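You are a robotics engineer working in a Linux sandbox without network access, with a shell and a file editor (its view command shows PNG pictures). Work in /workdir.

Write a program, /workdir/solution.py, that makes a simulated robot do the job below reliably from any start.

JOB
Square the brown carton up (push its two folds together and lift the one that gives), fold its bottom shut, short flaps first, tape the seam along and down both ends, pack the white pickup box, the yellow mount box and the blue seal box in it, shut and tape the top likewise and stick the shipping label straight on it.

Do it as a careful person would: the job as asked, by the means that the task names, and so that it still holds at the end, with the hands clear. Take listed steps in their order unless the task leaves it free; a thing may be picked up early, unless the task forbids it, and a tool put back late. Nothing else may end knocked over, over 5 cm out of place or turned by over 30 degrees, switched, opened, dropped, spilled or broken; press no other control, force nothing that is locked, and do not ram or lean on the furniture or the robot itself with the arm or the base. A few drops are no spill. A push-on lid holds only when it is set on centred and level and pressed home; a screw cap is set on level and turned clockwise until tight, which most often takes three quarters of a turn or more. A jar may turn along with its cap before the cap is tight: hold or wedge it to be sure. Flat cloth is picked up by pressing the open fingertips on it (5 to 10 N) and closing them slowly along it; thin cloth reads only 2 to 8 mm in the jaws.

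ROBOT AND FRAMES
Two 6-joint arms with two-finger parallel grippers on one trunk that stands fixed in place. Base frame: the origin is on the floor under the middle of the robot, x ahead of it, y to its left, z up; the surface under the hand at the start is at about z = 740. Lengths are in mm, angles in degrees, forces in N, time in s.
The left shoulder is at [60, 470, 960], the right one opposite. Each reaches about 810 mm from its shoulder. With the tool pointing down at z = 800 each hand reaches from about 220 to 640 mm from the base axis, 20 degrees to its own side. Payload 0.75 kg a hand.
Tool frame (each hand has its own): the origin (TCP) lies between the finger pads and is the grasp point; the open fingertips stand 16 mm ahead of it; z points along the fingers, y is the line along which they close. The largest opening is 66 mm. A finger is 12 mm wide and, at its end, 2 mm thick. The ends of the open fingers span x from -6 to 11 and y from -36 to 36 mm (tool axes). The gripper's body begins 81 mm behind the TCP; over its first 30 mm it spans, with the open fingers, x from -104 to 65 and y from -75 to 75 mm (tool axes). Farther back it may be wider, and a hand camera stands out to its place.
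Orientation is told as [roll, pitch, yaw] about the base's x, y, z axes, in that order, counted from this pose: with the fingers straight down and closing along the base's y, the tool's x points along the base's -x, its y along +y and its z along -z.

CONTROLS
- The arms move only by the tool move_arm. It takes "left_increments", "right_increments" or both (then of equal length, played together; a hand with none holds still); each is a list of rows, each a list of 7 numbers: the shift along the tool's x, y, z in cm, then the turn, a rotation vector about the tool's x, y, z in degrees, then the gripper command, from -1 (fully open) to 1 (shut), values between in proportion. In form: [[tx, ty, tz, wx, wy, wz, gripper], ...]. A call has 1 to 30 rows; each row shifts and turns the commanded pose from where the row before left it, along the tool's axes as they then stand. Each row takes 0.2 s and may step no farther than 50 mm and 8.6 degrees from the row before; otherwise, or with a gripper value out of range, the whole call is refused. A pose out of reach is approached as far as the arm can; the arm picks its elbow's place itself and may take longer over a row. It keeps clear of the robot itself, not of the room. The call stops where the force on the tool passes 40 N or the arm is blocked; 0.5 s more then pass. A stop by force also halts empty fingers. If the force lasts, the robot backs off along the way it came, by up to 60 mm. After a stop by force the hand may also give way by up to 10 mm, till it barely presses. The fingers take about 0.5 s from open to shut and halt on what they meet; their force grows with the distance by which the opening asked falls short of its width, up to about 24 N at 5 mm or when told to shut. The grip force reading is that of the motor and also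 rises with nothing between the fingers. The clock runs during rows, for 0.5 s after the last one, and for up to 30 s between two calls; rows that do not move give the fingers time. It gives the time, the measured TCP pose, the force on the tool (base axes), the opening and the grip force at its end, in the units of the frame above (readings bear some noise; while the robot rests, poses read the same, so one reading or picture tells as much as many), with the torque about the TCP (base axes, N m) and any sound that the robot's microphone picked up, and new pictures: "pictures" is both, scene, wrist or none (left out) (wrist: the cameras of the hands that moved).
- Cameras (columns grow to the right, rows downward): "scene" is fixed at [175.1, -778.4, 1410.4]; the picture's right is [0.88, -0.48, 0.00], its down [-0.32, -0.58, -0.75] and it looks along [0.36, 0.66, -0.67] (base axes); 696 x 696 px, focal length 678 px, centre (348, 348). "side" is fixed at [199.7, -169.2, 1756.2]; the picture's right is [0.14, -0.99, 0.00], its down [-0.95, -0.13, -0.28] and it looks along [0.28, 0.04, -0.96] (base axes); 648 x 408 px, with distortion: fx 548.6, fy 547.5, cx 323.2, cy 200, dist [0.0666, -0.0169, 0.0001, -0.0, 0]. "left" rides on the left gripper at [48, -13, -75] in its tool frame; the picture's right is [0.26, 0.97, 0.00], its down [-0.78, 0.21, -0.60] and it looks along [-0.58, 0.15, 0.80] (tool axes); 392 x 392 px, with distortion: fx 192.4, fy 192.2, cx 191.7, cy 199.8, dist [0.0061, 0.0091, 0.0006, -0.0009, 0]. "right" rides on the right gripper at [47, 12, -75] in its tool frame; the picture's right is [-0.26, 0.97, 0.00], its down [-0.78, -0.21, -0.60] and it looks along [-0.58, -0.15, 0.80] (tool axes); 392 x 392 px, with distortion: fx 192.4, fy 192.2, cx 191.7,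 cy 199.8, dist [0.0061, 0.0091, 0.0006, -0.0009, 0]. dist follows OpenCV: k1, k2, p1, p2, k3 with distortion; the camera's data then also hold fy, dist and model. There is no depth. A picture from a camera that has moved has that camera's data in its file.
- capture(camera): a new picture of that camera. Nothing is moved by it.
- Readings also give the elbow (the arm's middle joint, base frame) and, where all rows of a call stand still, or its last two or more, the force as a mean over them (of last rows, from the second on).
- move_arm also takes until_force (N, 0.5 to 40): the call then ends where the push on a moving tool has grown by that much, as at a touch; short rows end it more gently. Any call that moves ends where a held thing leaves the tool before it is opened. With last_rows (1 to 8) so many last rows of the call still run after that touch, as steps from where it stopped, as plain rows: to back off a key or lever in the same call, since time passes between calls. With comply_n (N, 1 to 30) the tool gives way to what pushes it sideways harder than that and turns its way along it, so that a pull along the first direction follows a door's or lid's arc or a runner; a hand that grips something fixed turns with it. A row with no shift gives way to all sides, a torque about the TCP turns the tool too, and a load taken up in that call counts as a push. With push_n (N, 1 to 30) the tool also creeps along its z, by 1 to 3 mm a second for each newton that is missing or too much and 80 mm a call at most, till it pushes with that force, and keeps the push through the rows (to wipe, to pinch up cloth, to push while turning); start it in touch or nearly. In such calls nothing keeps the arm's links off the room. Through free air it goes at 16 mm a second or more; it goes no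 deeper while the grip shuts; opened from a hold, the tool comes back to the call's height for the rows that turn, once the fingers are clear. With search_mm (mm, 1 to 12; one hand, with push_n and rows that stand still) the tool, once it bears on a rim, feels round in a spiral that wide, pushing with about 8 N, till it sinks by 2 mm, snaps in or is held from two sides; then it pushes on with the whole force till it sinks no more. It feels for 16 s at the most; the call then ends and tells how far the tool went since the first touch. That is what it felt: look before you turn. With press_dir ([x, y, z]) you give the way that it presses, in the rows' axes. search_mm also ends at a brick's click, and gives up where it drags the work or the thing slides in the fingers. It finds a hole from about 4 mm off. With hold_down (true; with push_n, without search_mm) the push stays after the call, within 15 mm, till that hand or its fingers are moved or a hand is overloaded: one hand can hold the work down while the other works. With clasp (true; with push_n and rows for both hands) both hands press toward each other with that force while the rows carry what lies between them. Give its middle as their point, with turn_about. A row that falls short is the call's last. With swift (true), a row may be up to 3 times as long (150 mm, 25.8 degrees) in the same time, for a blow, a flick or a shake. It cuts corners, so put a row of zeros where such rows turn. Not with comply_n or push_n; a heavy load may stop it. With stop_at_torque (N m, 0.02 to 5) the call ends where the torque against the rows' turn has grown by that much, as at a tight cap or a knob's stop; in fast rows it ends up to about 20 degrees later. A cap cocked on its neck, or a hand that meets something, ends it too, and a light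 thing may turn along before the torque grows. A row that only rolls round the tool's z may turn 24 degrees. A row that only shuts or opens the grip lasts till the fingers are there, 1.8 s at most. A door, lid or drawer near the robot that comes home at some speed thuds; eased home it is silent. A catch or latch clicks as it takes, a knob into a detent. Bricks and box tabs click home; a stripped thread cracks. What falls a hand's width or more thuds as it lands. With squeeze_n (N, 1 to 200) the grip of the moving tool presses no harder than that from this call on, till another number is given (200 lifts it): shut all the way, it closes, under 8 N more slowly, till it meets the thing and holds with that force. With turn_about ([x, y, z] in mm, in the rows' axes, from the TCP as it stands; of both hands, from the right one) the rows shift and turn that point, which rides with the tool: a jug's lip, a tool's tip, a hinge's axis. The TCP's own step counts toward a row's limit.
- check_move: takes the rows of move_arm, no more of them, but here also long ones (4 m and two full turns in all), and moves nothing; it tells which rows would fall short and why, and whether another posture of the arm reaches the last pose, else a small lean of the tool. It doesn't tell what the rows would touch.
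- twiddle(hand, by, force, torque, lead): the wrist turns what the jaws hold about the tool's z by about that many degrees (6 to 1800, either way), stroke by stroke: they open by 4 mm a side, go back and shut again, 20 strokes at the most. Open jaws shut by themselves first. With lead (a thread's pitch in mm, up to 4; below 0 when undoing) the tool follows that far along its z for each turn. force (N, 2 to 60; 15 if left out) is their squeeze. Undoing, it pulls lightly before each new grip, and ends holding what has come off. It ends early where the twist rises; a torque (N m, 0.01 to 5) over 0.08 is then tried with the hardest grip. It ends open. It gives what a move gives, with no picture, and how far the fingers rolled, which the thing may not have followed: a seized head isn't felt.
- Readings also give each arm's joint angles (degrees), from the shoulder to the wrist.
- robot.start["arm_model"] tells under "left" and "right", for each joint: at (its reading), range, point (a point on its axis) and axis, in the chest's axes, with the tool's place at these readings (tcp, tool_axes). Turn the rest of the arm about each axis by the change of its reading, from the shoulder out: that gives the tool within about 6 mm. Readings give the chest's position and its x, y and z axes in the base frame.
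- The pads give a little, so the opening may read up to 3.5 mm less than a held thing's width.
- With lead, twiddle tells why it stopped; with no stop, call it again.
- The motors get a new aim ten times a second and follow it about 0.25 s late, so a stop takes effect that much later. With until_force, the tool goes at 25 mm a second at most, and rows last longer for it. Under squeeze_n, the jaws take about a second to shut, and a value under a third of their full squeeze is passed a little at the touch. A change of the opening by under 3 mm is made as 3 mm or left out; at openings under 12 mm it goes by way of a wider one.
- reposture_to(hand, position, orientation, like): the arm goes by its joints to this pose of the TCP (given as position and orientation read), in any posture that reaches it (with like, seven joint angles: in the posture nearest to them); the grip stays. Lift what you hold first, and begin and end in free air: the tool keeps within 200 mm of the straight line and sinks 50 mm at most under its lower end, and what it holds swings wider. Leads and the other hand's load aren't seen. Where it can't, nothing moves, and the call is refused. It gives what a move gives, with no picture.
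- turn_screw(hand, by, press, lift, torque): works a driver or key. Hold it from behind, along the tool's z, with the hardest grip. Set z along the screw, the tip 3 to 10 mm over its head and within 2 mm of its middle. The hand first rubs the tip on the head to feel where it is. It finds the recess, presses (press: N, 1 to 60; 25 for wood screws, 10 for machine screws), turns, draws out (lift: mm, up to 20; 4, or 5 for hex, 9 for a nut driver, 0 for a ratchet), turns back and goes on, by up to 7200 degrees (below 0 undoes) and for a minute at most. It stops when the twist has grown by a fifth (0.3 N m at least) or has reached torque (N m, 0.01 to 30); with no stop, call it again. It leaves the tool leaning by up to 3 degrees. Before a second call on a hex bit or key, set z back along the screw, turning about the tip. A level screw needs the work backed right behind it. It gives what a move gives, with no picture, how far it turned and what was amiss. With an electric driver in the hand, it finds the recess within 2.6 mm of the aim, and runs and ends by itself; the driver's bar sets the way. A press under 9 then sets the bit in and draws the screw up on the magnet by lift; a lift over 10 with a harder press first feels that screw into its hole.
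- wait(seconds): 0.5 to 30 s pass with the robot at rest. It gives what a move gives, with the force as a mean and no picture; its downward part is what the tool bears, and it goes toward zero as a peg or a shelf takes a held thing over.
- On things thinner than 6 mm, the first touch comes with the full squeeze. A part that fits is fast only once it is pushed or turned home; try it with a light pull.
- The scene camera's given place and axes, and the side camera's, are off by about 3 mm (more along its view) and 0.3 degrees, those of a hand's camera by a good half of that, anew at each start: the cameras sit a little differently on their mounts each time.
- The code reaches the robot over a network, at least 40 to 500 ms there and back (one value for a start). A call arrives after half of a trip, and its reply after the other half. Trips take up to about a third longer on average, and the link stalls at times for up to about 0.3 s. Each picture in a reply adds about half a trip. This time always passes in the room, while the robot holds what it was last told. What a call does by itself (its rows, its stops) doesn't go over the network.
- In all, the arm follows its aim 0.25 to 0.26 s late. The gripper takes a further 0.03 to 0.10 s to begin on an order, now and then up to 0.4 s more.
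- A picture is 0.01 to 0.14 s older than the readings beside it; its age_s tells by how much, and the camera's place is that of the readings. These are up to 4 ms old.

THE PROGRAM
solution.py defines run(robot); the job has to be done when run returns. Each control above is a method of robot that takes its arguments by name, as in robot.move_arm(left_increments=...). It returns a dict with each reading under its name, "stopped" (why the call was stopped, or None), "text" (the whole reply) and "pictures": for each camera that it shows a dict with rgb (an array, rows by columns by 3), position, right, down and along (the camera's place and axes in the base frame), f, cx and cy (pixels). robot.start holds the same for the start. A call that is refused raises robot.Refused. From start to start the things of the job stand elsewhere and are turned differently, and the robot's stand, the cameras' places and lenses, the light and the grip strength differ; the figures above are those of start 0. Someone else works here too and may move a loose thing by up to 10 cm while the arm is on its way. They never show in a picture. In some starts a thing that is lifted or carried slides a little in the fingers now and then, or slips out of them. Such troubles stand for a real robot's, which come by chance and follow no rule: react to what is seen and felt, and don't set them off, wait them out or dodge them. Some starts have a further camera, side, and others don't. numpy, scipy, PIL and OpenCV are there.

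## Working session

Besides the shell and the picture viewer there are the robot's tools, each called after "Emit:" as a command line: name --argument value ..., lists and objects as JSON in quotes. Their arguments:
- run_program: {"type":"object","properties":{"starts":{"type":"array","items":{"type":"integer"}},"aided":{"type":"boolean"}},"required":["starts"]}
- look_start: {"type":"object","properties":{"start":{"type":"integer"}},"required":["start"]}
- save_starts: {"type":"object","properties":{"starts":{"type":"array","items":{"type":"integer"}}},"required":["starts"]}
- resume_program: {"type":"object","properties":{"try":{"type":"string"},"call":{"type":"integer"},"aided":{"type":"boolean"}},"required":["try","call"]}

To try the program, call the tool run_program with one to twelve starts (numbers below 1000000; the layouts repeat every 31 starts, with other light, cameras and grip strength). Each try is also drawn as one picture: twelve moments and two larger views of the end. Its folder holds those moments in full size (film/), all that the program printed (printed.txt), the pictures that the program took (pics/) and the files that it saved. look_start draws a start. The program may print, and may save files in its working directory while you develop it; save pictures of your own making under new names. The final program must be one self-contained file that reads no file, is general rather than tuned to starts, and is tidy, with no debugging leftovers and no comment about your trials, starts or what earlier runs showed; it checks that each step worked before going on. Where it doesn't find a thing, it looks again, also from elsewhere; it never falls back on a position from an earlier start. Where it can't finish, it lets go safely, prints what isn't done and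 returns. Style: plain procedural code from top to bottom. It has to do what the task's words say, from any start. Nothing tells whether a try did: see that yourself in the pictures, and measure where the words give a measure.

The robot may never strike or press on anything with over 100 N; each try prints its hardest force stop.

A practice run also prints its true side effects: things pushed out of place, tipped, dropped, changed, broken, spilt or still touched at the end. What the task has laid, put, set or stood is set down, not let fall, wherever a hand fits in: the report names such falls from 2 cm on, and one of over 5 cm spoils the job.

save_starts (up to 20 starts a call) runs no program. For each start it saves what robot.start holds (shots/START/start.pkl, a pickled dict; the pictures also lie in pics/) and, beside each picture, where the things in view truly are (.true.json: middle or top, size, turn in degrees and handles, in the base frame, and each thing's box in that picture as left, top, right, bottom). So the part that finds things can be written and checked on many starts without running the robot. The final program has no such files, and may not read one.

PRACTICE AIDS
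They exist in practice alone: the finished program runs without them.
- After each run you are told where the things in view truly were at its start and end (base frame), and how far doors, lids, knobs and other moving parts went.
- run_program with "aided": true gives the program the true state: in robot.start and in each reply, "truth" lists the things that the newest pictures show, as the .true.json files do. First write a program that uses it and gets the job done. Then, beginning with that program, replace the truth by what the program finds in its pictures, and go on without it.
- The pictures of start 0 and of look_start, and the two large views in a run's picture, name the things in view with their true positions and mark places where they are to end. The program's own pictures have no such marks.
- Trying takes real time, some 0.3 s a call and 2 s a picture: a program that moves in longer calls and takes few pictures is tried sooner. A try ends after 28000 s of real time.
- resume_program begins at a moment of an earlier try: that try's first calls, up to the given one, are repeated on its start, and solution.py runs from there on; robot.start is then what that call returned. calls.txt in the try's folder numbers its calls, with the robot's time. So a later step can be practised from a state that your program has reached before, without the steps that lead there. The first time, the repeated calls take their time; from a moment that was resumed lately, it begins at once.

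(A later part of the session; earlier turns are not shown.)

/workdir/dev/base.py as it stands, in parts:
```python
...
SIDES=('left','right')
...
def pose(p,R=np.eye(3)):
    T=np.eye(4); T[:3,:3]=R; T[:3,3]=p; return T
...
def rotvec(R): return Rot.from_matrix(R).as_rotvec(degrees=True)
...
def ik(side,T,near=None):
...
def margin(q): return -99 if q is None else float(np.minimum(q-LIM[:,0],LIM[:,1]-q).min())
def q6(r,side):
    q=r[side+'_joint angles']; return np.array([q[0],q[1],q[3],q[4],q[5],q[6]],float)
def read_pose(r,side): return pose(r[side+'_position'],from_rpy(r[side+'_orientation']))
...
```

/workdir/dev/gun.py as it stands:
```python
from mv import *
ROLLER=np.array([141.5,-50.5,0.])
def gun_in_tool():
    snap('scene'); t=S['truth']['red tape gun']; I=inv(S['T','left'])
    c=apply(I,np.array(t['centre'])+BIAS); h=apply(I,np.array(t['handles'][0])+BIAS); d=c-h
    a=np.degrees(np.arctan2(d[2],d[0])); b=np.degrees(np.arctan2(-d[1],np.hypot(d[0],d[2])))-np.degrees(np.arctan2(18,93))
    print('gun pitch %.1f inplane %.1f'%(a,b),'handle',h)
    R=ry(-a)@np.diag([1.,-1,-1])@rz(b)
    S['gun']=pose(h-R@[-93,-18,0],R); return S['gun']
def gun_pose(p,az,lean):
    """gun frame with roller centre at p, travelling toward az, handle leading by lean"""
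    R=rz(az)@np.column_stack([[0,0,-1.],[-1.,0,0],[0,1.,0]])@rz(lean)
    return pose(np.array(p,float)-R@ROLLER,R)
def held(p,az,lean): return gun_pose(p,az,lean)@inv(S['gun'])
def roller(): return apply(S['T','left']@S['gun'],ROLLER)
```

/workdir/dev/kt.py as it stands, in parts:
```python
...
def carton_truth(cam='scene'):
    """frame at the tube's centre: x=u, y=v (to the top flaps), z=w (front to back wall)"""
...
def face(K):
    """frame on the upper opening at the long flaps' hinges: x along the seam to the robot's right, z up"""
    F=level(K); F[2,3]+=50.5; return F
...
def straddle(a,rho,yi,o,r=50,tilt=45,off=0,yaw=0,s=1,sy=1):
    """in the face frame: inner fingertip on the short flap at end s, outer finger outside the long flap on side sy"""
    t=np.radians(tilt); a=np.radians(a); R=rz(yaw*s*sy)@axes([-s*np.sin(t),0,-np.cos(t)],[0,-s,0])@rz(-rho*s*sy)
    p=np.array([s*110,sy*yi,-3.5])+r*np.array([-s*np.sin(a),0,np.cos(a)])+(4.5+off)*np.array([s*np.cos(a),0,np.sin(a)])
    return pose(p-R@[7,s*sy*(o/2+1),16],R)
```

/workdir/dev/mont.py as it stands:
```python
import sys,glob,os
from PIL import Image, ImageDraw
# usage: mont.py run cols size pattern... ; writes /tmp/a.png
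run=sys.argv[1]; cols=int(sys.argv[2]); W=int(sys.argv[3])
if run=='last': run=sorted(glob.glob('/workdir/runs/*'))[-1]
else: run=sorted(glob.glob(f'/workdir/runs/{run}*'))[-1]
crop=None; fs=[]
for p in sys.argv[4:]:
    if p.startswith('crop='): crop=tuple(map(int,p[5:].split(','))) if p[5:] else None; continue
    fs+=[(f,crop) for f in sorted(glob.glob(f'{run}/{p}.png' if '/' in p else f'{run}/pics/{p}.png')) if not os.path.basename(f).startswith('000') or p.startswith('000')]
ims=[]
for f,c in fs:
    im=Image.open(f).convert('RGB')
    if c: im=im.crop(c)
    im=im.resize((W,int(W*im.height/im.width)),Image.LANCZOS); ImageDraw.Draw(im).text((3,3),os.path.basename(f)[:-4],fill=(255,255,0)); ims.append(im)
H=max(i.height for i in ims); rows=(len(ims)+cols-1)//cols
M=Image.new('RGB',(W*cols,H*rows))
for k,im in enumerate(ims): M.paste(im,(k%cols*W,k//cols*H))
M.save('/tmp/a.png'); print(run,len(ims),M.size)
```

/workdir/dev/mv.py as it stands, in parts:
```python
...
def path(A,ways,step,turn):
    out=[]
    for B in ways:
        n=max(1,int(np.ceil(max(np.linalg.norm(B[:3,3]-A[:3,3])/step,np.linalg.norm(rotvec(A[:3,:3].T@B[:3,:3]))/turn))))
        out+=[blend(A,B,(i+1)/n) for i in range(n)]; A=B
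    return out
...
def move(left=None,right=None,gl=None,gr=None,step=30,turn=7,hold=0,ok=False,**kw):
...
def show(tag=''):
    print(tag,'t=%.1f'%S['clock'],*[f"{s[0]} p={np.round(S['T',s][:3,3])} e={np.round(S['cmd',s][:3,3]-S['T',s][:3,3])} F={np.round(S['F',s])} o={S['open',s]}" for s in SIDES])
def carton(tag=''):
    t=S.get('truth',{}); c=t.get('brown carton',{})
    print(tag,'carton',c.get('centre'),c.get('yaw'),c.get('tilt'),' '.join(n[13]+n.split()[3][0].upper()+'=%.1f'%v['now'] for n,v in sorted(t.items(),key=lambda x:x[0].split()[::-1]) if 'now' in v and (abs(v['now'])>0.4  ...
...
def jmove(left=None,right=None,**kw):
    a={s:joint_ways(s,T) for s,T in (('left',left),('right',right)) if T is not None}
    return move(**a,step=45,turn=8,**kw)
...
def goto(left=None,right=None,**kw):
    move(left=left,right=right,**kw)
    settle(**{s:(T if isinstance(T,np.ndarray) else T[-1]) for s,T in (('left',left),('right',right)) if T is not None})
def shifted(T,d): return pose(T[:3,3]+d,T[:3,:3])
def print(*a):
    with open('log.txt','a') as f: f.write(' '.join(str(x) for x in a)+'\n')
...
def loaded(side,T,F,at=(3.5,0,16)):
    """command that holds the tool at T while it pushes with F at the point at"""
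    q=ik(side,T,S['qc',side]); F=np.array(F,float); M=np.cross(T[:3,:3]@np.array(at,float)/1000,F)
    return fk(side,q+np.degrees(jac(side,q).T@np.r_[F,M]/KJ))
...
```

View /tmp/a.png

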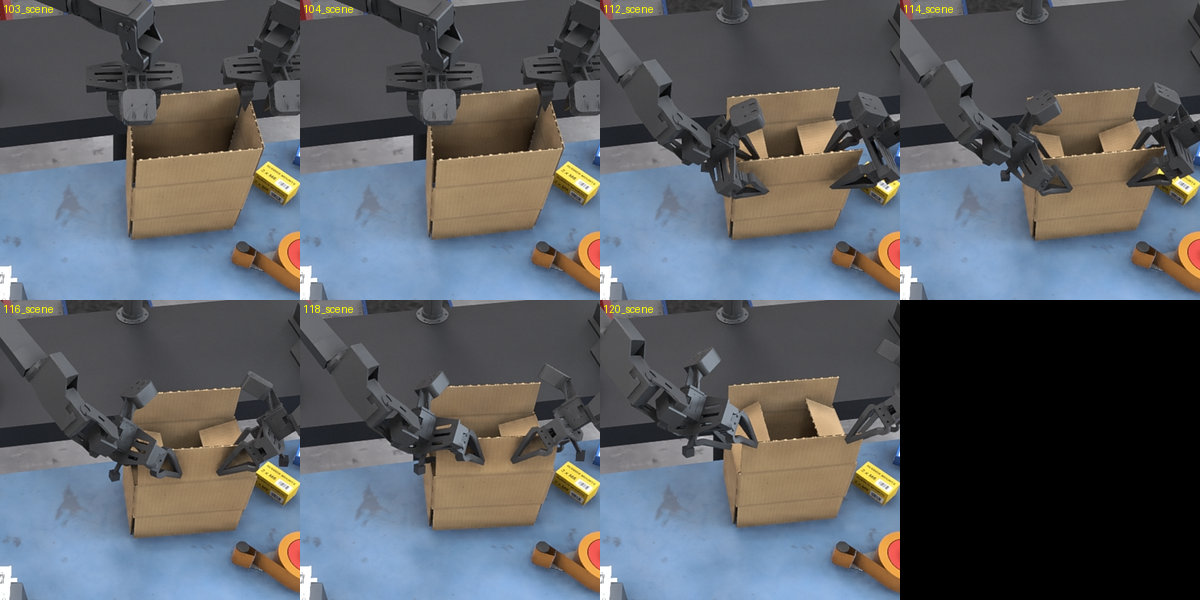

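```bash
cd /workdir
cat > solution.py <<'E'
import sys; sys.path.insert(0,'/workdir/dev')
from kt import *
S['resume']='039'
@guard
def run(robot):
    K=carton_truth() if 'dry' not in os.getcwd() else pose([374,1.4,866.3],rz(-91.5)@rx(-90)); F=face(K)
    P=lambda a,rho=0,yi=24,N=0,o=66,**k:{s:loaded(s,F@straddle(a,rho,yi,o,tilt=48,s=SG[s],sy=1,**k),[0,0,-N],at=(15,SG[s]*40,-20)) for s in SIDES}
    seq=lambda W,**k:move(**{s:[w[s] for w in W] for s in SIDES},**k)
    def look(t): show(t); carton_truth(); carton()
    move(**{s:shifted(S['cmd',s],[-10,0,25]) for s in SIDES})
    jmove(**{s:shifted(T,[0,0,50]) for s,T in P(0,off=25).items()},gl=-1,gr=-1); goto(**P(0,off=15)); show('near')
    seq([P(a) for a in range(0,111,10)],step=12); look('short')
    for w in ((15,24,12),(30,24,12),(45,22,12),(60,20,12),(72,18,12),(85,16,12)):
        seq([P(110,*w)],step=10); look(w)
    move(**{s:[T,T@pose([0,0,-25]),T@pose([0,0,-75])] for s,T in P(100,80,20).items()},step=15); look('out')
E
python3 dev/dry.py 039 -1
```

```text
DRY ok 24 s
```

Emit:
resume_program --try "039_start10" --call 75 --aided true

```text
start 10: the program ran to its end; ended at 147 s after 12 calls; force stops 0; side effects: pack carton right is still touched; pack carton back bottom is still touched; pack carton left bottom is still touched; picture: runs/044_start10/film.png
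truly, at the start (base frame, mm): white pickup box middle [309.0, -508.0, 757.0], turned -71.0 degrees; brown carton inside top [344.0, -109.0, 818.0], turned -87.0 degrees; yellow mount box middle [366.0, 218.0, 760.0], turned 34.0 degrees; blue seal box middle [341.0, 96.0, 755.0], turned -35.0 degrees; shipping label middle [568.0, -398.0, 815.0], turned -95.0 degrees; brown carton left bottom flap middle [302.0, -76.0, 748.0], turned to 0.0 degrees (shut 90.0, open 0.0); brown carton left wall middle [387.0, -72.0, 748.0], turned to 2.0 degrees (shut 90.0, open 0.0); brown carton front bottom flap middle [300.0, -111.0, 742.0], turned to 0.0 degrees (shut 90.0, open 0.0); brown carton left top flap middle [471.0, -67.0, 748.0], turned to 0.0 degrees (shut 90.0, open 0.0); brown carton front top flap middle [477.0, -102.0, 742.0], turned to 0.0 degrees (shut 90.0, open 0.0); brown carton back wall middle [396.0, -256.0, 751.0], turned to 178.0 degrees (shut 90.0, open 0.0); brown carton back bottom flap middle [307.0, -261.0, 751.0], turned to 0.0 degrees (shut 90.0, open 0.0); brown carton back top flap middle [484.0, -252.0, 751.0], turned to 0.0 degrees (shut 90.0, open 0.0); label feeder middle [594.0, -400.0, 777.0], turned -95.0 degrees; red tape gun middle [549.0, 230.0, 769.0], turned -78.0 degrees
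truly, at the end (base frame, mm): brown carton middle [336.0, 91.0, 867.0], turned -74.0 degrees; white pickup box middle [309.0, -508.0, 757.0], turned -71.0 degrees; brown carton inside top [409.0, 112.0, 913.0], turned -74.0 degrees; yellow mount box middle [366.0, 218.0, 760.0], turned 34.0 degrees; blue seal box middle [297.0, 326.0, 755.0], turned -35.0 degrees; shipping label middle [568.0, -398.0, 815.0], turned -95.0 degrees; brown carton right bottom flap middle [417.0, -70.0, 951.0], turned to 1.5 degrees (shut 90.0, open 0.0); brown carton back bottom flap middle [447.0, -17.0, 956.0], turned to -10.8 degrees (shut 90.0, open 0.0); brown carton right wall middle [418.0, -70.0, 867.0], turned to 26.6 degrees (shut 90.0, open 0.0); brown carton back wall middle [442.0, -18.0, 867.0], turned to 153.3 degrees (shut 90.0, open 0.0); brown carton left bottom flap middle [346.0, 131.0, 949.0], turned to 27.2 degrees (shut 90.0, open 0.0); brown carton front bottom flap middle [320.0, 86.0, 952.0], turned to -24.7 degrees (shut 90.0, open 0.0); brown carton left wall middle [360.0, 144.0, 868.0], turned to 26.6 degrees (shut 90.0, open 0.0); brown carton right top flap middle [419.0, -70.0, 782.0], turned to -1.4 degrees (shut 90.0, open 0.0); brown carton back top flap middle [443.0, -17.0, 779.0], turned to -0.2 degrees (shut 90.0, open 0.0); brown carton front top flap middle [338.0, 93.0, 778.0], turned to 0.8 degrees (shut 90.0, open 0.0)
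truly, parts that move: brown carton left bottom flap turns from 90 (shut) to 0 (open) degrees: 0 at the start, -0.2 to 27.2 on the way, 27.2 at the end; brown carton left wall turns from 90 (shut) to 0 (open) degrees: 2 at the start, 2 to 84.1 on the way, 26.6 at the end; brown carton front bottom flap turns from 90 (shut) to 0 (open) degrees: 0 at the start, -24.8 to 0.1 on the way, -24.7 at the end; brown carton left top flap turns from 90 (shut) to 0 (open) degrees: 0 at the start, 0 to 1.3 on the way, 1.3 at the end; brown carton front top flap turns from 90 (shut) to 0 (open) degrees: 0 at the start, -0.8 to 1.9 on the way, 0.8 at the end; brown carton back wall turns from 90 (shut) to 0 (open) degrees: 178 at the start, 95.9 to 178 on the way, 153.3 at the end; brown carton back bottom flap turns from 90 (shut) to 0 (open) degrees: 0 at the start, -11 to 0 on the way, -10.8 at the end; brown carton back top flap turns from 90 (shut) to 0 (open) degrees: 0 at the start, -0.2 to 4 on the way, -0.2 at the end
```

```bash
cd /workdir; dev/l; python3 dev/mont.py last 5 260 crop=200,100,620,520 '*scene'
```

```text
/workdir/runs/044_start10
K [374.5   1.4 866.3] u [-0.03, -1.0, -0.0] v [-0.0, 0.0, -1.0] res 0.5 theta 84.1
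near t=141.2 l p=[436. 136. 978.] e=[ 1. -2. -0.] F=[-1.  0.  4.] o=65.9 r p=[ 428. -138.  975.] e=[-3. -0. -2.] F=[2. 2. 0.] o=65.9
short t=144.4 l p=[447.  74. 946.] e=[-12.  -6. -30.] F=[-2. 10. 24.] o=65.9 r p=[451. -78. 944.] e=[-21.   9. -28.] F=[ 5. -3. 19.] o=65.9
K [390.5  40.1 866.3] u [0.28, -0.96, 0.0] v [-0.0, -0.0, -1.0] res 0.6 theta 25.5
 carton [340.0, 92.0, 866.0] -74.0 90 bB=-7.4 fB=-13.6 lB=15.6 rB=5.5 bT=4.0 lT=1.3 rT=-2.1 lW=25.5 rW=25.6 back [444.0, -18.0, 866.0]
(15, 24, 12) t=145.6 l p=[439.  65. 942.] e=[-11.   2. -39.] F=[-2.  4. 27.] o=65.5 r p=[456. -86. 935.] e=[-31.  18. -32.] F=[ -4. -14.  20.] o=65.9
K [386.6  39.5 866.3] u [0.28, -0.96, 0.0] v [-0.0, -0.0, -1.0] res 0.6 theta 24.4
 carton [338.0, 92.0, 866.0] -73.0 90 bB=-11.0 fB=-21.9 lB=23.8 rB=2.0 fT=0.7 rT=-1.4 lW=24.4 rW=24.4 back [439.0, -20.0, 866.0]
STOP stopped in row 3 (left hand): the arm was blocked (hand on something outside); the commanded pose is now the m
halt t=147.1 l p=[438.  64. 946.] e=[0. 0. 0.] F=[1. 1. 2.] o=65.9 r p=[460. -90. 930.] e=[0. 0. 0.] F=[ 1.  1. -1.] o=65.9
/workdir/runs/044_start10 5 (1300, 260)
```

```bash
cd /workdir
cat > solution.py <<'E'
import sys; sys.path.insert(0,'/workdir/dev')
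from kt import *
S['resume']='039'
@guard
def run(robot):
    K=carton_truth() if 'dry' not in os.getcwd() else pose([374,1.4,866.3],rz(-91.5)@rx(-90)); F=face(K)
    P=lambda a,rho=0,yi=24,N=0,o=66,**k:{s:loaded(s,F@straddle(a,rho,yi,o,tilt=48,s=SG[s],sy=1,**k),[0,0,-N],at=(15,SG[s]*40,-20)) for s in SIDES}
    seq=lambda W,**k:move(**{s:[w[s] for w in W] for s in SIDES},**k)
    def look(t): show(t); K=carton_truth(); carton(); return K
    move(**{s:shifted(S['cmd',s],[-10,0,25]) for s in SIDES})
    jmove(**{s:shifted(T,[0,0,50]) for s,T in P(0,0,-34,off=25).items()},gl=-1,gr=-1); goto(**P(0,0,-34,off=15,r=58)); show('near')
    seq([P(a,0,-34,r=58) for a in range(0,21,10)],step=12); look('short')
    seq([P(a,0,-34,r=55) for a in range(30,111,10)],step=12); look('short')
    seq([P(a,0,-34,r=55) for a in (90,60,40)]+[{s:shifted(T,[0,0,50]) for s,T in P(40,0,-34).items()}]); K=look('up')
    if 'dry' not in os.getcwd(): F=face(K)
    seq([{s:shifted(T,[0,0,50]) for s,T in P(40).items()}]); goto(**P(35))
    seq([P(a) for a in range(40,111,10)],step=12); look('again')
    for w in ((15,24,12),(30,24,12),(45,22,12),(60,20,12),(72,18,12),(85,16,12)):
        seq([P(110,*w)],step=10); look(w)
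    move(**{s:[T,T@pose([0,0,-25]),T@pose([0,0,-75])] for s,T in P(100,80,20).items()},step=15); look('out')
E
python3 dev/dry.py 039 -1
```

```text
DRY ok 32 s
```

Emit:
resume_program --try "039_start10" --call 75 --aided true

```text
start 10: the program ran to its end; ended at 155 s after 21 calls; force stops 0; side effects: pack carton left bottom is still touched; pack carton right bottom is still touched; pack carton back bottom is still touched; picture: runs/045_start10/film.png
truly, at the start (base frame, mm): white pickup box middle [309.0, -508.0, 757.0], turned -71.0 degrees; brown carton inside top [344.0, -109.0, 818.0], turned -87.0 degrees; yellow mount box middle [366.0, 218.0, 760.0], turned 34.0 degrees; blue seal box middle [341.0, 96.0, 755.0], turned -35.0 degrees; shipping label middle [568.0, -398.0, 815.0], turned -95.0 degrees; brown carton left bottom flap middle [302.0, -76.0, 748.0], turned to 0.0 degrees (shut 90.0, open 0.0); brown carton left wall middle [387.0, -72.0, 748.0], turned to 2.0 degrees (shut 90.0, open 0.0); brown carton front bottom flap middle [300.0, -111.0, 742.0], turned to 0.0 degrees (shut 90.0, open 0.0); brown carton left top flap middle [471.0, -67.0, 748.0], turned to 0.0 degrees (shut 90.0, open 0.0); brown carton front top flap middle [477.0, -102.0, 742.0], turned to 0.0 degrees (shut 90.0, open 0.0); brown carton back wall middle [396.0, -256.0, 751.0], turned to 178.0 degrees (shut 90.0, open 0.0); brown carton back bottom flap middle [307.0, -261.0, 751.0], turned to 0.0 degrees (shut 90.0, open 0.0); brown carton back top flap middle [484.0, -252.0, 751.0], turned to 0.0 degrees (shut 90.0, open 0.0); label feeder middle [594.0, -400.0, 777.0], turned -95.0 degrees; red tape gun middle [549.0, 230.0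, 769.0], turned -78.0 degrees
truly, at the end (base frame, mm): brown carton middle [308.0, 1.0, 866.0], turned -87.0 degrees; white pickup box middle [309.0, -508.0, 757.0], turned -71.0 degrees; brown carton inside top [385.0, 5.0, 911.0], turned -87.0 degrees; yellow mount box middle [366.0, 218.0, 760.0], turned 34.0 degrees; blue seal box middle [297.0, 326.0, 755.0], turned -35.0 degrees; shipping label middle [568.0, -398.0, 815.0], turned -95.0 degrees; brown carton right bottom flap middle [390.0, -75.0, 898.0], turned to 114.2 degrees (shut 90.0, open 0.0); brown carton left bottom flap middle [381.0, 79.0, 896.0], turned to 116.2 degrees (shut 90.0, open 0.0); brown carton back bottom flap middle [461.0, 3.0, 955.0], turned to 1.5 degrees (shut 90.0, open 0.0); brown carton left wall middle [380.0, 114.0, 866.0], turned to 87.9 degrees (shut 90.0, open 0.0); brown carton right wall middle [390.0, -110.0, 866.0], turned to 87.9 degrees (shut 90.0, open 0.0); brown carton back wall middle [462.0, 3.0, 866.0], turned to 92.1 degrees (shut 90.0, open 0.0); brown carton front bottom flap middle [308.0, 1.0, 955.0], turned to 0.2 degrees (shut 90.0, open 0.0); brown carton left top flap middle [380.0, 113.0, 782.0], turned to 1.3 degrees (shut 90.0, open 0.0); brown carton right top flap middle [390.0, -110.0, 782.0], turned to -0.0 degrees (shut 90.0, open 0.0); brown carton back top flap middle [461.0, 3.0, 778.0], turned to 1.0 degrees (shut 90.0, open 0.0)
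truly, parts that move: brown carton left bottom flap turns from 90 (shut) to 0 (open) degrees: 0 at the start, -0.2 to 117.5 on the way, 116.2 at the end; brown carton left wall turns from 90 (shut) to 0 (open) degrees: 2 at the start, 2 to 87.9 on the way, 87.9 at the end; brown carton front bottom flap turns from 90 (shut) to 0 (open) degrees: 0 at the start, 0 to 0.8 on the way, 0.2 at the end; brown carton left top flap turns from 90 (shut) to 0 (open) degrees: 0 at the start, 0 to 1.3 on the way, 1.3 at the end; brown carton front top flap turns from 90 (shut) to 0 (open) degrees: 0 at the start, 0 to 1.9 on the way, 1.9 at the end; brown carton back wall turns from 90 (shut) to 0 (open) degrees: 178 at the start, 92.1 to 178 on the way, 92.1 at the end; brown carton back bottom flap turns from 90 (shut) to 0 (open) degrees: 0 at the start, -0.4 to 1.5 on the way, 1.5 at the end; brown carton back top flap turns from 90 (shut) to 0 (open) degrees: 0 at the start, 0 to 3.4 on the way, 1 at the end
```

```bash
cd /workdir; dev/l; python3 dev/mont.py last 5 260 crop=200,100,620,520 '*scene'
```

```text
/workdir/runs/045_start10
K [374.5   1.4 866.3] u [-0.03, -1.0, -0.0] v [-0.0, 0.0, -1.0] res 0.5 theta 84.1
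near t=140.4 l p=[378. 139. 986.] e=[ 1. -3. -0.] F=[-1.  1.  4.] o=65.9 r p=[ 372. -136.  986.] e=[-3. -0. -6.] F=[ 0. -1.  4.] o=65.9
short t=141.8 l p=[380. 112. 982.] e=[-3. -9.  3.] F=[-6.  8.  1.] o=65.9 r p=[ 374. -108.  986.] e=[-3.  8. -0.] F=[ -8. -10.  -0.] o=65.9
K [376.1   2.1 866.3] u [0.07, -1.0, 0.0] v [0.0, 0.0, -1.0] res 0.6 theta 83.6
 carton [301.0, 2.0, 866.0] -86.0 90 lB=13.8 rB=14.1 bT=1.4 lT=1.3 lW=83.6 rW=83.6 back [455.0, -4.0, 866.0]
short t=144.3 l p=[380.  68. 922.] e=[-4. -2. -8.] F=[2. 2. 8.] o=65.9 r p=[380. -61. 933.] e=[ -8.  -1. -19.] F=[ 3. -2. 15.] o=65.9
K [379.    3.9 866.3] u [0.05, -1.0, -0.0] v [0.0, 0.0, -1.0] res 0.5 theta 87.4
 carton [304.0, 0.0, 866.0] -87.0 90 fB=0.8 lB=99.0 rB=88.4 bT=1.0 lT=1.3 lW=87.4 rW=87.4 back [458.0, 1.0, 866.0]
up t=145.9 l p=[ 376.   91. 1006.] e=[ 1. -1. 14.] F=[ 2. -1. -6.] o=65.9 r p=[ 370.  -88. 1010.] e=[ 2.  1. 10.] F=[ 0.  1. -6.] o=65.9
K [377.    3.9 866.3] u [0.05, -1.0, -0.0] v [0.0, 0.0, -1.0] res 0.5 theta 87.4
 carton [302.0, 0.0, 866.0] -87.0 90 fB=0.7 lB=49.7 rB=44.9 bT=0.5 lT=1.3 lW=87.4 rW=87.4 back [456.0, 1.0, 866.0]
again t=151.8 l p=[432.  76. 924.] e=[-0. -1. -8.] F=[ 2. -1.  6.] o=65.9 r p=[442. -61. 929.] e=[ -3.  -1. -13.] F=[4. 0. 7.] o=65.9
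K [381.3   4.4 866.3] u [0.05, -1.0, 0.0] v [-0.0, -0.0, -1.0] res 0.6 theta 87.4
 carton [307.0, 1.0, 866.0] -87.0 90 lB=98.1 rB=93.7 bT=3.4 lT=1.3 lW=87.4 rW=87.4 back [460.0, 1.0, 866.0]
(15, 24, 12) t=153.1 l p=[427.  73. 914.] e=[ -1.   1. -10.] F=[-1.  0. 10.] o=65.8 r p=[440. -62. 918.] e=[ -8.   1. -15.] F=[ 1. -2. 11.] o=65.9
K [381.    5.4 866.3] u [0.05, -1.0, -0.0] v [0.0, 0.0, -1.0] res 0.5 theta 87.9
 carton [306.0, 1.0, 866.0] -87.0 90 bB=0.9 lB=117.4 rB=116.3 bT=3.0 lT=1.3 lW=87.9 rW=87.9 back [460.0, 3.0, 866.0]
STOP stopped in row 3 (left hand): the arm was blocked (hand on something outside); the commanded pose is now the m
halt t=154.7 l p=[429.  73. 915.] e=[0. 0. 0.] F=[-1. -0.  0.] o=65.9 r p=[442. -62. 920.] e=[0. 0. 0.] F=[-3. -2.  1.] o=65.8
/workdir/runs/045_start10 8 (1300, 520)
```

```bash
cd /workdir; python3 - <<'E'
import sys; sys.path.insert(0,'dev')
from base import *
np.set_printoptions(precision=1,suppress=True,linewidth=160)
L=pickle.load(open('runs/045_start10/log.pkl','rb'))
for l in L[-3:]:
    r=l['r']
    for s in SIDES: print(s,r['clock'],q6(r,s),ik(s,l['cmd'][s],q6(r,s)),r[s+'_torque'])
print(L[-1]['r']['text'][:700])
import glob
for f in sorted(glob.glob('runs/*/log.pkl')):
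    L=pickle.load(open(f,'rb'))
    for a,l in zip(L,L[1:]):
        st=l['r'].get('stopped')
        if st and 'blocked' in st:
            s='left' if 'left hand' in st else 'right'
            print(f[5:8],st[:30],'lead',np.linalg.norm(l['cmd'][s][:3,3]-l['r'][s+'_position']).round(),'before',np.linalg.norm(a['cmd'][s][:3,3]-a['r'][s+'_position']).round(),'rot',np.linalg.norm(rotvec(l['cmd'][s][:3,:3].T@read_pose(l['r'],s)[:3,:3])).round(1))
E
```

```text
left 151.8 [ 35.2  25.5  94.1  57.   42.5 -91.7] [ 35.4  26.3  94.3  57.5  42.  -93. ] [0.03, 0.29, -0.26]
right 151.8 [ 34.1  29.1  87.   54.9  51.3 -93.4] [ 34.2  29.9  87.9  54.9  51.  -94.2] [-0.09, 0.25, 0.2]
left 153.1 [  36.    26.3   94.2   55.9   42.  -104.8] [  36.2   27.3   94.3   55.3   41.8 -107.9] [0.24, 0.54, 0.11]
right 153.1 [  34.3   29.9   87.3   53.8   50.9 -107.6] [  35.    30.9   87.9   52.9   50.9 -109.4] [-0.06, 0.44, -0.04]
left 154.7 [  35.9   26.3   94.1   56.4   41.9 -105.9] [  37.1   26.6   94.2   54.7   41.6 -120.9] [-0.09, 0.13, 0.14]
right 154.7 [  34.1   29.9   87.3   54.9   50.9 -109.4] [  35.9   30.2   88.1   52.6   50.6 -122.7] [-0.03, -0.09, -0.15]
clock: 154.7
left_position: [428.7, 65.5, 911.7]
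left_orientation: [17.0, -43.4, -110.6]
left_force: [-0.8, -0.5, 0.1]
left_torque: [-0.09, 0.13, 0.14]
left_opening: 65.9
left_gripper_force: 0.0
left_joint angles: [35.9, 26.3, 0.0, 94.1, 56.4, 41.9, -105.9]
left_elbow: [211.0, 361.0, 1202.9]
right_position: [435.5, -62.7, 916.3]
right_orientation: [-17.1, -44.3, 118.5]
right_force: [-3.0, -1.9, 0.8]
right_torque: [-0.03, -0.09, -0.15]
right_opening: 65.8
right_gripper_force: 0.0
right_joint angles: [34.1, 29.9, 0.0, 87.3, 54.9, 50.9, -109.4]
right_elbow: [227.1, -357.0, 1190.1]
left joints allow a turn about the tool's z of: [70.0, -280.0]
right joints allow a turn about the tool's z of: [28
018 stopped in row 3 (left hand):  lead 76.0 before 60.0 rot 8.0
018 stopped in row 3 (left hand):  lead 84.0 before 67.0 rot 7.5
044 stopped in row 3 (left hand):  lead 40.0 before 41.0 rot 17.6
045 stopped in row 3 (left hand):  lead 11.0 before 10.0 rot 17.1
```

```bash
cd /workdir; ls runs/045_start10/pics | tail -4; ls runs/045_start10/film; python3 - <<'E'
import pickle
L=pickle.load(open('/workdir/runs/045_start10/log.pkl','rb'))
print(L[-1]['r']['stopped'])
E
f=$(ls runs/045_start10/pics/*scene.png | tail -1); python3 dev/mont.py last 1 1100 crop=240,170,660,470 "$(basename $f .png)"
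```

```text
123_scene.json
123_scene.png
125_scene.json
125_scene.png
00_132s.png
01_132s.png
02_132s.png
03_139s.png
04_142s.png
05_144s.png
06_144s.png
07_146s.png
08_152s.png
09_153s.png
10_155s.png
11_155s.png
stopped in row 3 (left hand): the arm was blocked (hand on something outside); the commanded pose is now the measured one
/workdir/runs/045_start10 1 (1100, 785)
```

View /tmp/a.png

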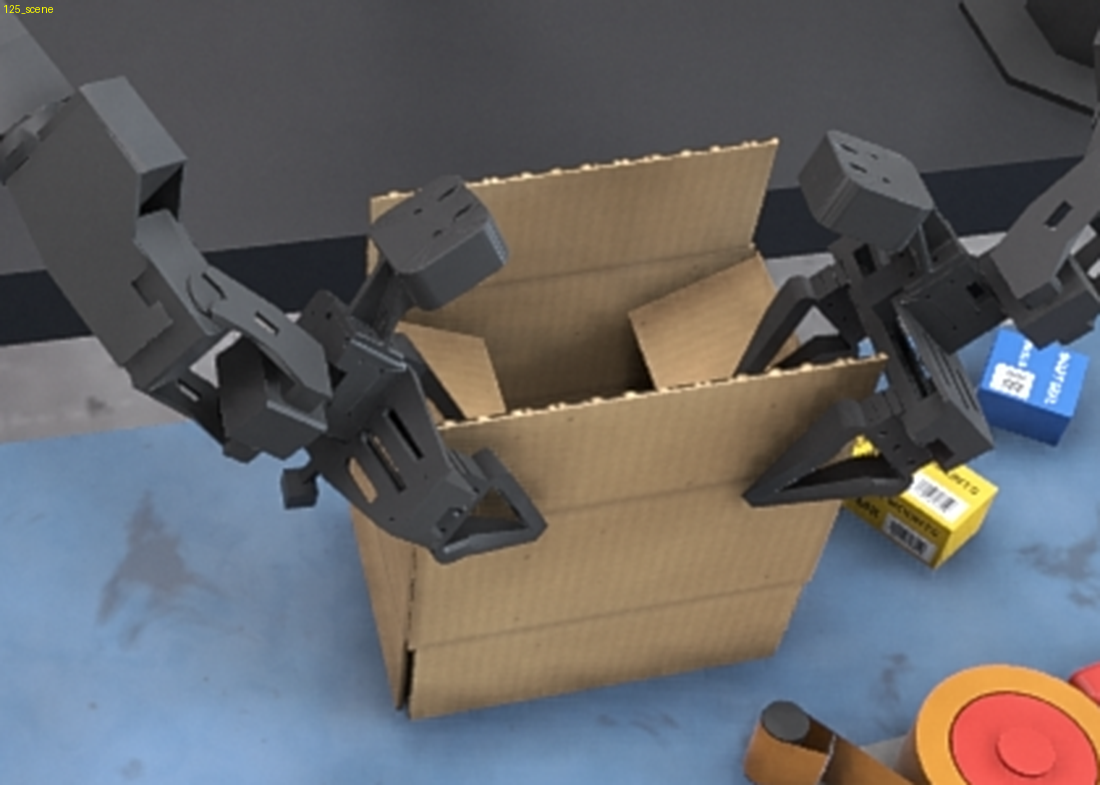

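```bash
cd /workdir
grep -n "" runs/045_start10/calls.txt | tail -9
cat > solution.py <<'E'
import sys; sys.path.insert(0,'/workdir/dev')
from kt import *
S['resume']='045'
@guard
def run(robot):
    K=carton_truth() if 'dry' not in os.getcwd() else pose([381,4.4,866.3],rz(-87)@rx(-90)); F=face(K)
    P=lambda a,rho=0,yi=24,N=0,o=66,**k:{s:loaded(s,F@straddle(a,rho,yi,o,tilt=48,s=SG[s],sy=1,**k),[0,0,-N],at=(15,SG[s]*40,-20)) for s in SIDES}
    seq=lambda W,**k:move(**{s:[w[s] for w in W] for s in SIDES},**k)
    def look(t): show(t); K=carton_truth(); carton(); print([(S['qc',s]-S['q',s]) for s in SIDES]); return K
    for w in ((15,26,10),(30,26,10),(45,22,10),(60,20,10),(72,18,10),(85,16,10)):
        seq([P(110,*w)],step=10,turn=2.5,ok=True); look(w)
    move(**{s:[T,T@pose([0,0,-25]),T@pose([0,0,-75])] for s,T in P(100,80,20).items()},step=15); look('out')
E
python3 dev/dry.py 045 151.8
```

```text
88:88 148.2 s move_arm
89:89 148.9 s move_arm
90:90 149.7 s move_arm
91:91 151.8 s move_arm
92:92 151.9 s capture
93:93 153.1 s move_arm
94:94 153.2 s capture
95:95 154.7 s move_arm
96:96 154.7 s capture
DRY ERROR [('run', 11), ('<lambda>', 8), ('move', 54)] RuntimeError('right cannot reach [393. -49. 920.] [  38.9   25.    94.7   56.5   45.8 -174.6]')
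```

```bash
cd /workdir; sed -i 's/(72,18,10),(85,16,10)/(70,18,10),(78,15,10)/; s/P(100,80,20)/P(100,75,20)/' solution.py; python3 dev/dry.py 045 151.8
```

```text
DRY ok 14 s
```

Emit:
resume_program --try "045_start10" --call 92 --aided true

```text
start 10: the program ran to its end; ended at 168 s after 15 calls; force stops 0; side effects: none; picture: runs/046_start10/film.png
truly, at the start (base frame, mm): white pickup box middle [309.0, -508.0, 757.0], turned -71.0 degrees; brown carton inside top [344.0, -109.0, 818.0], turned -87.0 degrees; yellow mount box middle [366.0, 218.0, 760.0], turned 34.0 degrees; blue seal box middle [341.0, 96.0, 755.0], turned -35.0 degrees; shipping label middle [568.0, -398.0, 815.0], turned -95.0 degrees; brown carton left bottom flap middle [302.0, -76.0, 748.0], turned to 0.0 degrees (shut 90.0, open 0.0); brown carton left wall middle [387.0, -72.0, 748.0], turned to 2.0 degrees (shut 90.0, open 0.0); brown carton front bottom flap middle [300.0, -111.0, 742.0], turned to 0.0 degrees (shut 90.0, open 0.0); brown carton left top flap middle [471.0, -67.0, 748.0], turned to 0.0 degrees (shut 90.0, open 0.0); brown carton front top flap middle [477.0, -102.0, 742.0], turned to 0.0 degrees (shut 90.0, open 0.0); brown carton back wall middle [396.0, -256.0, 751.0], turned to 178.0 degrees (shut 90.0, open 0.0); brown carton back bottom flap middle [307.0, -261.0, 751.0], turned to 0.0 degrees (shut 90.0, open 0.0); brown carton back top flap middle [484.0, -252.0, 751.0], turned to 0.0 degrees (shut 90.0, open 0.0); label feeder middle [594.0, -400.0, 777.0], turned -95.0 degrees; red tape gun middle [549.0, 230.0, 769.0], turned -78.0 degrees
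truly, at the end (base frame, mm): brown carton middle [290.0, 5.0, 866.0], turned -90.0 degrees; white pickup box middle [309.0, -508.0, 757.0], turned -71.0 degrees; brown carton inside top [367.0, 4.0, 911.0], turned -90.0 degrees; yellow mount box middle [366.0, 218.0, 760.0], turned 34.0 degrees; blue seal box middle [297.0, 326.0, 755.0], turned -35.0 degrees; shipping label middle [568.0, -398.0, 815.0], turned -95.0 degrees; brown carton left bottom flap middle [366.0, 76.0, 920.0], turned to 79.9 degrees (shut 90.0, open 0.0); brown carton right bottom flap middle [368.0, -72.0, 915.0], turned to 87.9 degrees (shut 90.0, open 0.0); brown carton back bottom flap middle [426.0, -1.0, 951.0], turned to 27.5 degrees (shut 90.0, open 0.0); brown carton left wall middle [367.0, 113.0, 866.0], turned to 87.7 degrees (shut 90.0, open 0.0); brown carton right wall middle [367.0, -110.0, 866.0], turned to 87.7 degrees (shut 90.0, open 0.0); brown carton front bottom flap middle [290.0, 5.0, 955.0], turned to 0.2 degrees (shut 90.0, open 0.0); brown carton back wall middle [444.0, -2.0, 866.0], turned to 92.3 degrees (shut 90.0, open 0.0); brown carton left top flap middle [367.0, 113.0, 782.0], turned to 1.3 degrees (shut 90.0, open 0.0); brown carton right top flap middle [367.0, -110.0, 782.0], turned to -0.0 degrees (shut 90.0, open 0.0); brown carton back top flap middle [445.0, -2.0, 778.0], turned to -1.1 degrees (shut 90.0, open 0.0)
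truly, parts that move: brown carton left bottom flap turns from 90 (shut) to 0 (open) degrees: 0 at the start, -0.2 to 117.8 on the way, 79.9 at the end; brown carton left wall turns from 90 (shut) to 0 (open) degrees: 2 at the start, 2 to 87.7 on the way, 87.7 at the end; brown carton front bottom flap turns from 90 (shut) to 0 (open) degrees: 0 at the start, 0 to 0.8 on the way, 0.2 at the end; brown carton left top flap turns from 90 (shut) to 0 (open) degrees: 0 at the start, 0 to 1.3 on the way, 1.3 at the end; brown carton front top flap turns from 90 (shut) to 0 (open) degrees: 0 at the start, 0 to 1.9 on the way, 1.9 at the end; brown carton back wall turns from 90 (shut) to 0 (open) degrees: 178 at the start, 92.3 to 178 on the way, 92.3 at the end; brown carton back bottom flap turns from 90 (shut) to 0 (open) degrees: 0 at the start, -0.4 to 59.7 on the way, 27.5 at the end; brown carton back top flap turns from 90 (shut) to 0 (open) degrees: 0 at the start, -2.5 to 4.3 on the way, -1.1 at the end
```

```bash
cd /workdir; dev/l; python3 dev/mont.py last 5 260 crop=200,100,620,520 '*scene'
```

```text
/workdir/runs/046_start10
K [381.3   4.4 866.3] u [0.05, -1.0, 0.0] v [-0.0, -0.0, -1.0] res 0.6 theta 87.4
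(15, 26, 10) t=154.0 l p=[432.  72. 913.] e=[ 1.  1. -6.] F=[-9.  5.  5.] o=65.8 r p=[444. -62. 917.] e=[ -6.   3. -11.] F=[-8. -8.  7.] o=65.9
K [383.5   5.2 866.3] u [0.05, -1.0, -0.0] v [0.0, 0.0, -1.0] res 0.6 theta 87.3
 carton [309.0, 1.0, 866.0] -87.0 90 bB=0.5 lB=117.8 rB=116.8 bT=4.3 lT=1.3 lW=87.3 rW=87.3 back [462.0, 2.0, 866.0]
[array([-0. ,  0.6, -0.1, -0.6, -0.3, -3.5]), array([ 0.7,  1. , -0. , -0.8,  0. , -2.8])]
STOP stopped in row 6 (left hand): the arm was blocked (hand on something outside); the commanded pose is now the m
(30, 26, 10) t=156.0 l p=[434.  72. 915.] e=[0. 0. 0.] F=[1. 0. 1.] o=65.9 r p=[446. -61. 919.] e=[0. 0. 0.] F=[-3. -1.  1.] o=65.9
K [386.    5.6 866.3] u [0.05, -1.0, 0.0] v [0.0, -0.0, -1.0] res 0.6 theta 87.3
 carton [311.0, 2.0, 866.0] -87.0 90 bB=1.5 lB=115.5 rB=114.4 bT=0.6 lT=1.3 lW=87.3 rW=87.3 back [465.0, 3.0, 866.0]
[array([0., 0., 0., 0., 0., 0.]), array([0., 0., 0., 0., 0., 0.])]
STOP stopped in row 9 (left hand): the arm was blocked (hand on something outside); the commanded pose is now the m
(45, 22, 10) t=158.4 l p=[436.  73. 922.] e=[0. 0. 0.] F=[-5.  4.  0.] o=65.9 r p=[448. -61. 927.] e=[0. 0. 0.] F=[-0. -2.  2.] o=65.9
K [388.8   5.9 866.3] u [0.05, -1.0, -0.0] v [0.0, 0.0, -1.0] res 0.5 theta 87.3
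 carton [314.0, 2.0, 866.0] -87.0 90 bB=1.9 lB=110.0 rB=108.1 bT=0.7 lT=1.3 lW=87.3 rW=87.3 back [468.0, 3.0, 866.0]
[array([0., 0., 0., 0., 0., 0.]), array([0., 0., 0., 0., 0., 0.])]
(60, 20, 10) t=162.7 l p=[415.  59. 935.] e=[ -8.   2. -15.] F=[ 5. -3. 12.] o=65.8 r p=[425. -51. 937.] e=[-13.   2. -18.] F=[ 3.  1. 13.] o=65.2
K [385.    4.9 866.3] u [0.04, -1.0, 0.0] v [0.0, -0.0, -1.0] res 0.5 theta 87.3
 carton [310.0, 2.0, 866.0] -87.0 90 bB=41.5 lB=109.9 rB=110.2 bT=-2.5 lT=1.3 lW=87.3 rW=87.3 back [464.0, 1.0, 866.0]
[array([ 0.6,  0.7,  1.2, -1.1, -0.3, -4.3]), array([ 1.1,  0.9,  1.3, -0.8, -0.2, -3.8])]
(70, 18, 10) t=164.1 l p=[407.  57. 936.] e=[ -7.   2. -16.] F=[ 5. -4. 12.] o=65.2 r p=[416. -49. 938.] e=[-12.   1. -18.] F=[ 7.  4. 15.] o=65.2
K [387.    4.9 866.3] u [0.04, -1.0, 0.0] v [0.0, -0.0, -1.0] res 0.5 theta 87.3
 carton [312.0, 2.0, 866.0] -88.0 90 bB=53.0 lB=109.5 rB=109.7 bT=-1.3 lT=1.3 lW=87.3 rW=87.3 back [466.0, 1.0, 866.0]
[array([ 0.4,  0.8,  1.1, -0.7, -0. , -2.6]), array([ 1. ,  0.9,  1.4, -0.5, -0.3, -2.4])]
(78, 15, 10) t=165.6 l p=[399.  56. 936.] e=[ -8.   2. -15.] F=[ 5. -2. 12.] o=65.1 r p=[408. -49. 938.] e=[-12.   0. -17.] F=[ 8.  5. 14.] o=65.1
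K [387.5   4.9 866.3] u [0.04, -1.0, 0.0] v [0.0, -0.0, -1.0] res 0.4 theta 87.3
 carton [313.0, 2.0, 866.0] -88.0 90 bB=59.7 lB=109.1 rB=109.3 bT=-0.8 lT=1.3 lW=87.3 rW=87.3 back [466.0, 1.0, 866.0]
[array([ 0.4,  0.7,  1.2, -0.6, -0.2, -1.3]), array([ 0.9,  0.8,  1.5, -0.2, -0.2, -1.5])]
out t=167.8 l p=[399. 108. 988.] e=[-1.  2.  8.] F=[10. -6. -3.] o=65.9 r p=[410. -97. 988.] e=[-2. -2.  7.] F=[10.  7. -2.] o=65.9
K [365.    4.9 866.3] u [-0.0, -1.0, 0.0] v [0.0, -0.0, -1.0] res 0.6 theta 87.7
 carton [290.0, 5.0, 866.0] -90.0 90 bB=27.5 lB=79.9 rB=87.9 bT=-1.1 lT=1.3 lW=87.7 rW=87.7 back [444.0, -2.0, 866.0]
[array([-0.2, -1.1,  0.2, -0.1,  0.3,  0.7]), array([ 0. , -1.2,  0.4, -0.3,  0.1,  0.4])]
/workdir/runs/046_start10 9 (1300, 520)
```

```bash
cd /workdir
python3 - <<'E'
import json,glob,numpy as np
names=set()
print('lay  A(x,y) yaw | gun x,y,yaw | blue | yellow | white | feeder | leaflet')
for k in range(31):
    T={}
    for f in glob.glob(f'/workdir/shots/{k}/pics/*.true.json'):
        for t in json.load(open(f))['things']: T[t['name']]=t
    names|=set(T)
    g=lambda n:(lambda t:'%4.0f %4.0f %4.0f'%(*t['centre'][:2],t.get('yaw',0)) if t else '      -       ')(next((v for kk,v in T.items() if kk==n or (n=='leaf' and 'leaf' in kk)),None))
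    print('%2d'%k,g('brown carton'),'|',g('red tape gun'),'|',g('blue seal box'),'|',g('yellow mount box'),'|',g('white pickup box'),'|',g('label feeder'),'|',g('leaf'))
print([n for n in names if 'carton' not in n])
E
```

```text
lay  A(x,y) yaw | gun x,y,yaw | blue | yellow | white | feeder | leaflet
 0  502  -70  -75 |  615  232  -83 |  373  132 -160 |  413  248  -18 |  441 -453  178 |       -        |       -       
 1  434 -104  -70 |  475  234  -98 |  310  308  -84 |  325  210   48 |  380 -488 -118 |  541 -442 -123 |       -       
 2  405  -81  -77 |       -        |  303  104  -80 |  306  227  -35 |  318 -412 -163 |  469 -420  -95 |  703 -263 -106
 3       -        |       -        |  302  142  148 |  386  313  -56 |  340 -482   82 |       -        |       -       
 4       -        |  394  294  -89 |  251   14 -152 |  249  361 -107 |  287 -346  -19 |  470 -408  -91 |       -       
 5       -        |  524  231  -80 |  341  111 -126 |  383  258  -71 |  364 -401  100 |       -        |       -       
 6       -        |       -        |  411  115   85 |  405  211  155 |  442 -482   73 |       -        |       -       
 7       -        |  524  381  -80 |  345  225  -74 |  371  434   31 |  398 -383  113 |       -        |       -       
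 8  443   37  -80 |       -        |  413  200  -87 |  485  354  -49 |  434 -318 -114 |       -        |       -       
 9  402   -1  -88 |  516  339  -82 |  379  214 -120 |  294  331  106 |  359 -340  -74 |       -        |  675  -55  -94
10       -        |  549  230  -78 |  341   96  -35 |  366  218   34 |  309 -508  -71 |  594 -400  -95 |       -       
11  438   26  -88 |  541  344  -75 |  354  201 -170 |  362  305  116 |  414 -323 -148 |  600 -291  -72 |       -       
12  417    6 -112 |  497  347  -84 |  317  235 -102 |  343  438  130 |  289 -322  -85 |       -        |  773    8  -97
13  394 -102  -60 |       -        |  336   86 -145 |  320  206  -63 |  357 -459 -115 |  502 -463  -60 |  759 -278  -80
14  404 -140  -81 |       -        |  317   65   16 |  356  218  136 |  308 -471  161 |  504 -509 -120 |       -       
15       -        |       -        |  313  110  -77 |  242  258   99 |  278 -506  -69 |  420 -447  -75 |  646  -59  -88
16       -        |  556  228  -85 |  364   99 -164 |  398  240  -95 |  391 -503  -72 |  624 -437  -75 |       -       
17  421  -64  -65 |       -        |  306  120  -23 |  380  226 -128 |  322 -371  -96 |  574 -417 -125 |       -       
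18  345  -29  -75 |       -        |  357  181  -74 |  346  365 -126 |  321 -395 -105 |  438 -400  -85 |       -       
19  469 -138  -92 |       -        |  374   72 -106 |  388  218  142 |  404 -515  -95 |  581 -465  -88 |       -       
20  325  -45  -74 |  456  269  -78 |  241  217   30 |  245  324   91 |  343 -509    0 |  391 -384  -77 |       -       
21  449 -217 -179 |  424  231  -80 |  277  211   98 |  284   25    2 |  295 -518  -58 |  416 -450  -90 |       -       
22  379  -60  -81 |  518  256  -86 |  370  150  146 |  357  274  -64 |  508 -560  161 |  511 -413  -94 |       -       
23       -        |  514  346  -99 |  350  303 -168 |  351  438  174 |  386 -423  -34 |       -        |       -       
24       -        |  454  227  -86 |  253  100 -148 |  286  255   59 |  292 -427 -131 |  520 -437  -95 |       -       
25  390 -167  -71 |  550  174  -94 |  393   10 -176 |  321  192   78 |  315 -540  -84 |  569 -461  -91 |       -       
26       -        |  524  331  -80 |  388  191  168 |  368  284  -10 |  380 -408   44 |  516 -350  -90 |       -       
27       -        |       -        |  335   95 -144 |  317  345  -43 |  347 -466   74 |  581 -368 -101 |       -       
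28  410 -148  -85 |  469  198  -72 |  281   71   -1 |  300  214  137 |  392 -447  177 |  556 -521 -111 |       -       
29       -        |       -        |  335   63  -11 |  403  304 -122 |  389 -457  -48 |       -        |       -       
30       -        |  524  181  -80 |  327   30   56 |  348  178 -154 |  340 -550   18 |  516 -500  -90 |       -       
['red tape gun', 'label feeder', 'leaflet', 'yellow mount box', 'white pickup box', 'blue seal box', 'shipping label']
```

```bash
cd /workdir; cat > /tmp/t.py <<'E'
import sys; sys.path.insert(0,'/workdir/dev')
from kt import *
from builtins import print
for C in ((380,0),(420,-30),(440,0),(350,-60)):
 for az in (45,60,90):
  F=pose([*C,916],rz(az+180)); o=[]
  for sy in (1,-1):
   for s in SIDES:
    m=[];q=None
    for W in ((0,0,-34,66),(110,0,-34,66),(110,0,24,66),(110,40,24,66),(110,78,15,66)):
        T=F@straddle(*W,tilt=48,s=SG[s],sy=sy,off=15 if W[0]==0 else 0); q=ik(s,T,q); m.append(margin(q))
    o.append('%s%+d %4.0f'%(s[0],sy,min(m)))
  print(C,az,*o,sep=' | ')
E
python3 /tmp/t.py
```

```text
(380, 0) | 45 | l+1  -99 | r+1   53 | l-1  -99 | r-1   30
(380, 0) | 60 | l+1   -1 | r+1   51 | l-1   32 | r-1  -28
(380, 0) | 90 | l+1    8 | r+1    8 | l-1   49 | r-1   49
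(420, -30) | 45 | l+1  -99 | r+1   51 | l-1  -99 | r-1   45
(420, -30) | 60 | l+1  -99 | r+1   34 | l-1   20 | r-1   52
(420, -30) | 90 | l+1   15 | r+1    5 | l-1   42 | r-1   47
(440, 0) | 45 | l+1  -99 | r+1   52 | l-1  -99 | r-1   50
(440, 0) | 60 | l+1  -99 | r+1   44 | l-1   20 | r-1   52
(440, 0) | 90 | l+1   11 | r+1   11 | l-1   42 | r-1   42
(350, -60) | 45 | l+1  -99 | r+1   40 | l-1  -99 | r-1   15
(350, -60) | 60 | l+1    6 | r+1   24 | l-1   29 | r-1   39
(350, -60) | 90 | l+1   17 | r+1   -2 | l-1   47 | r-1   49
```

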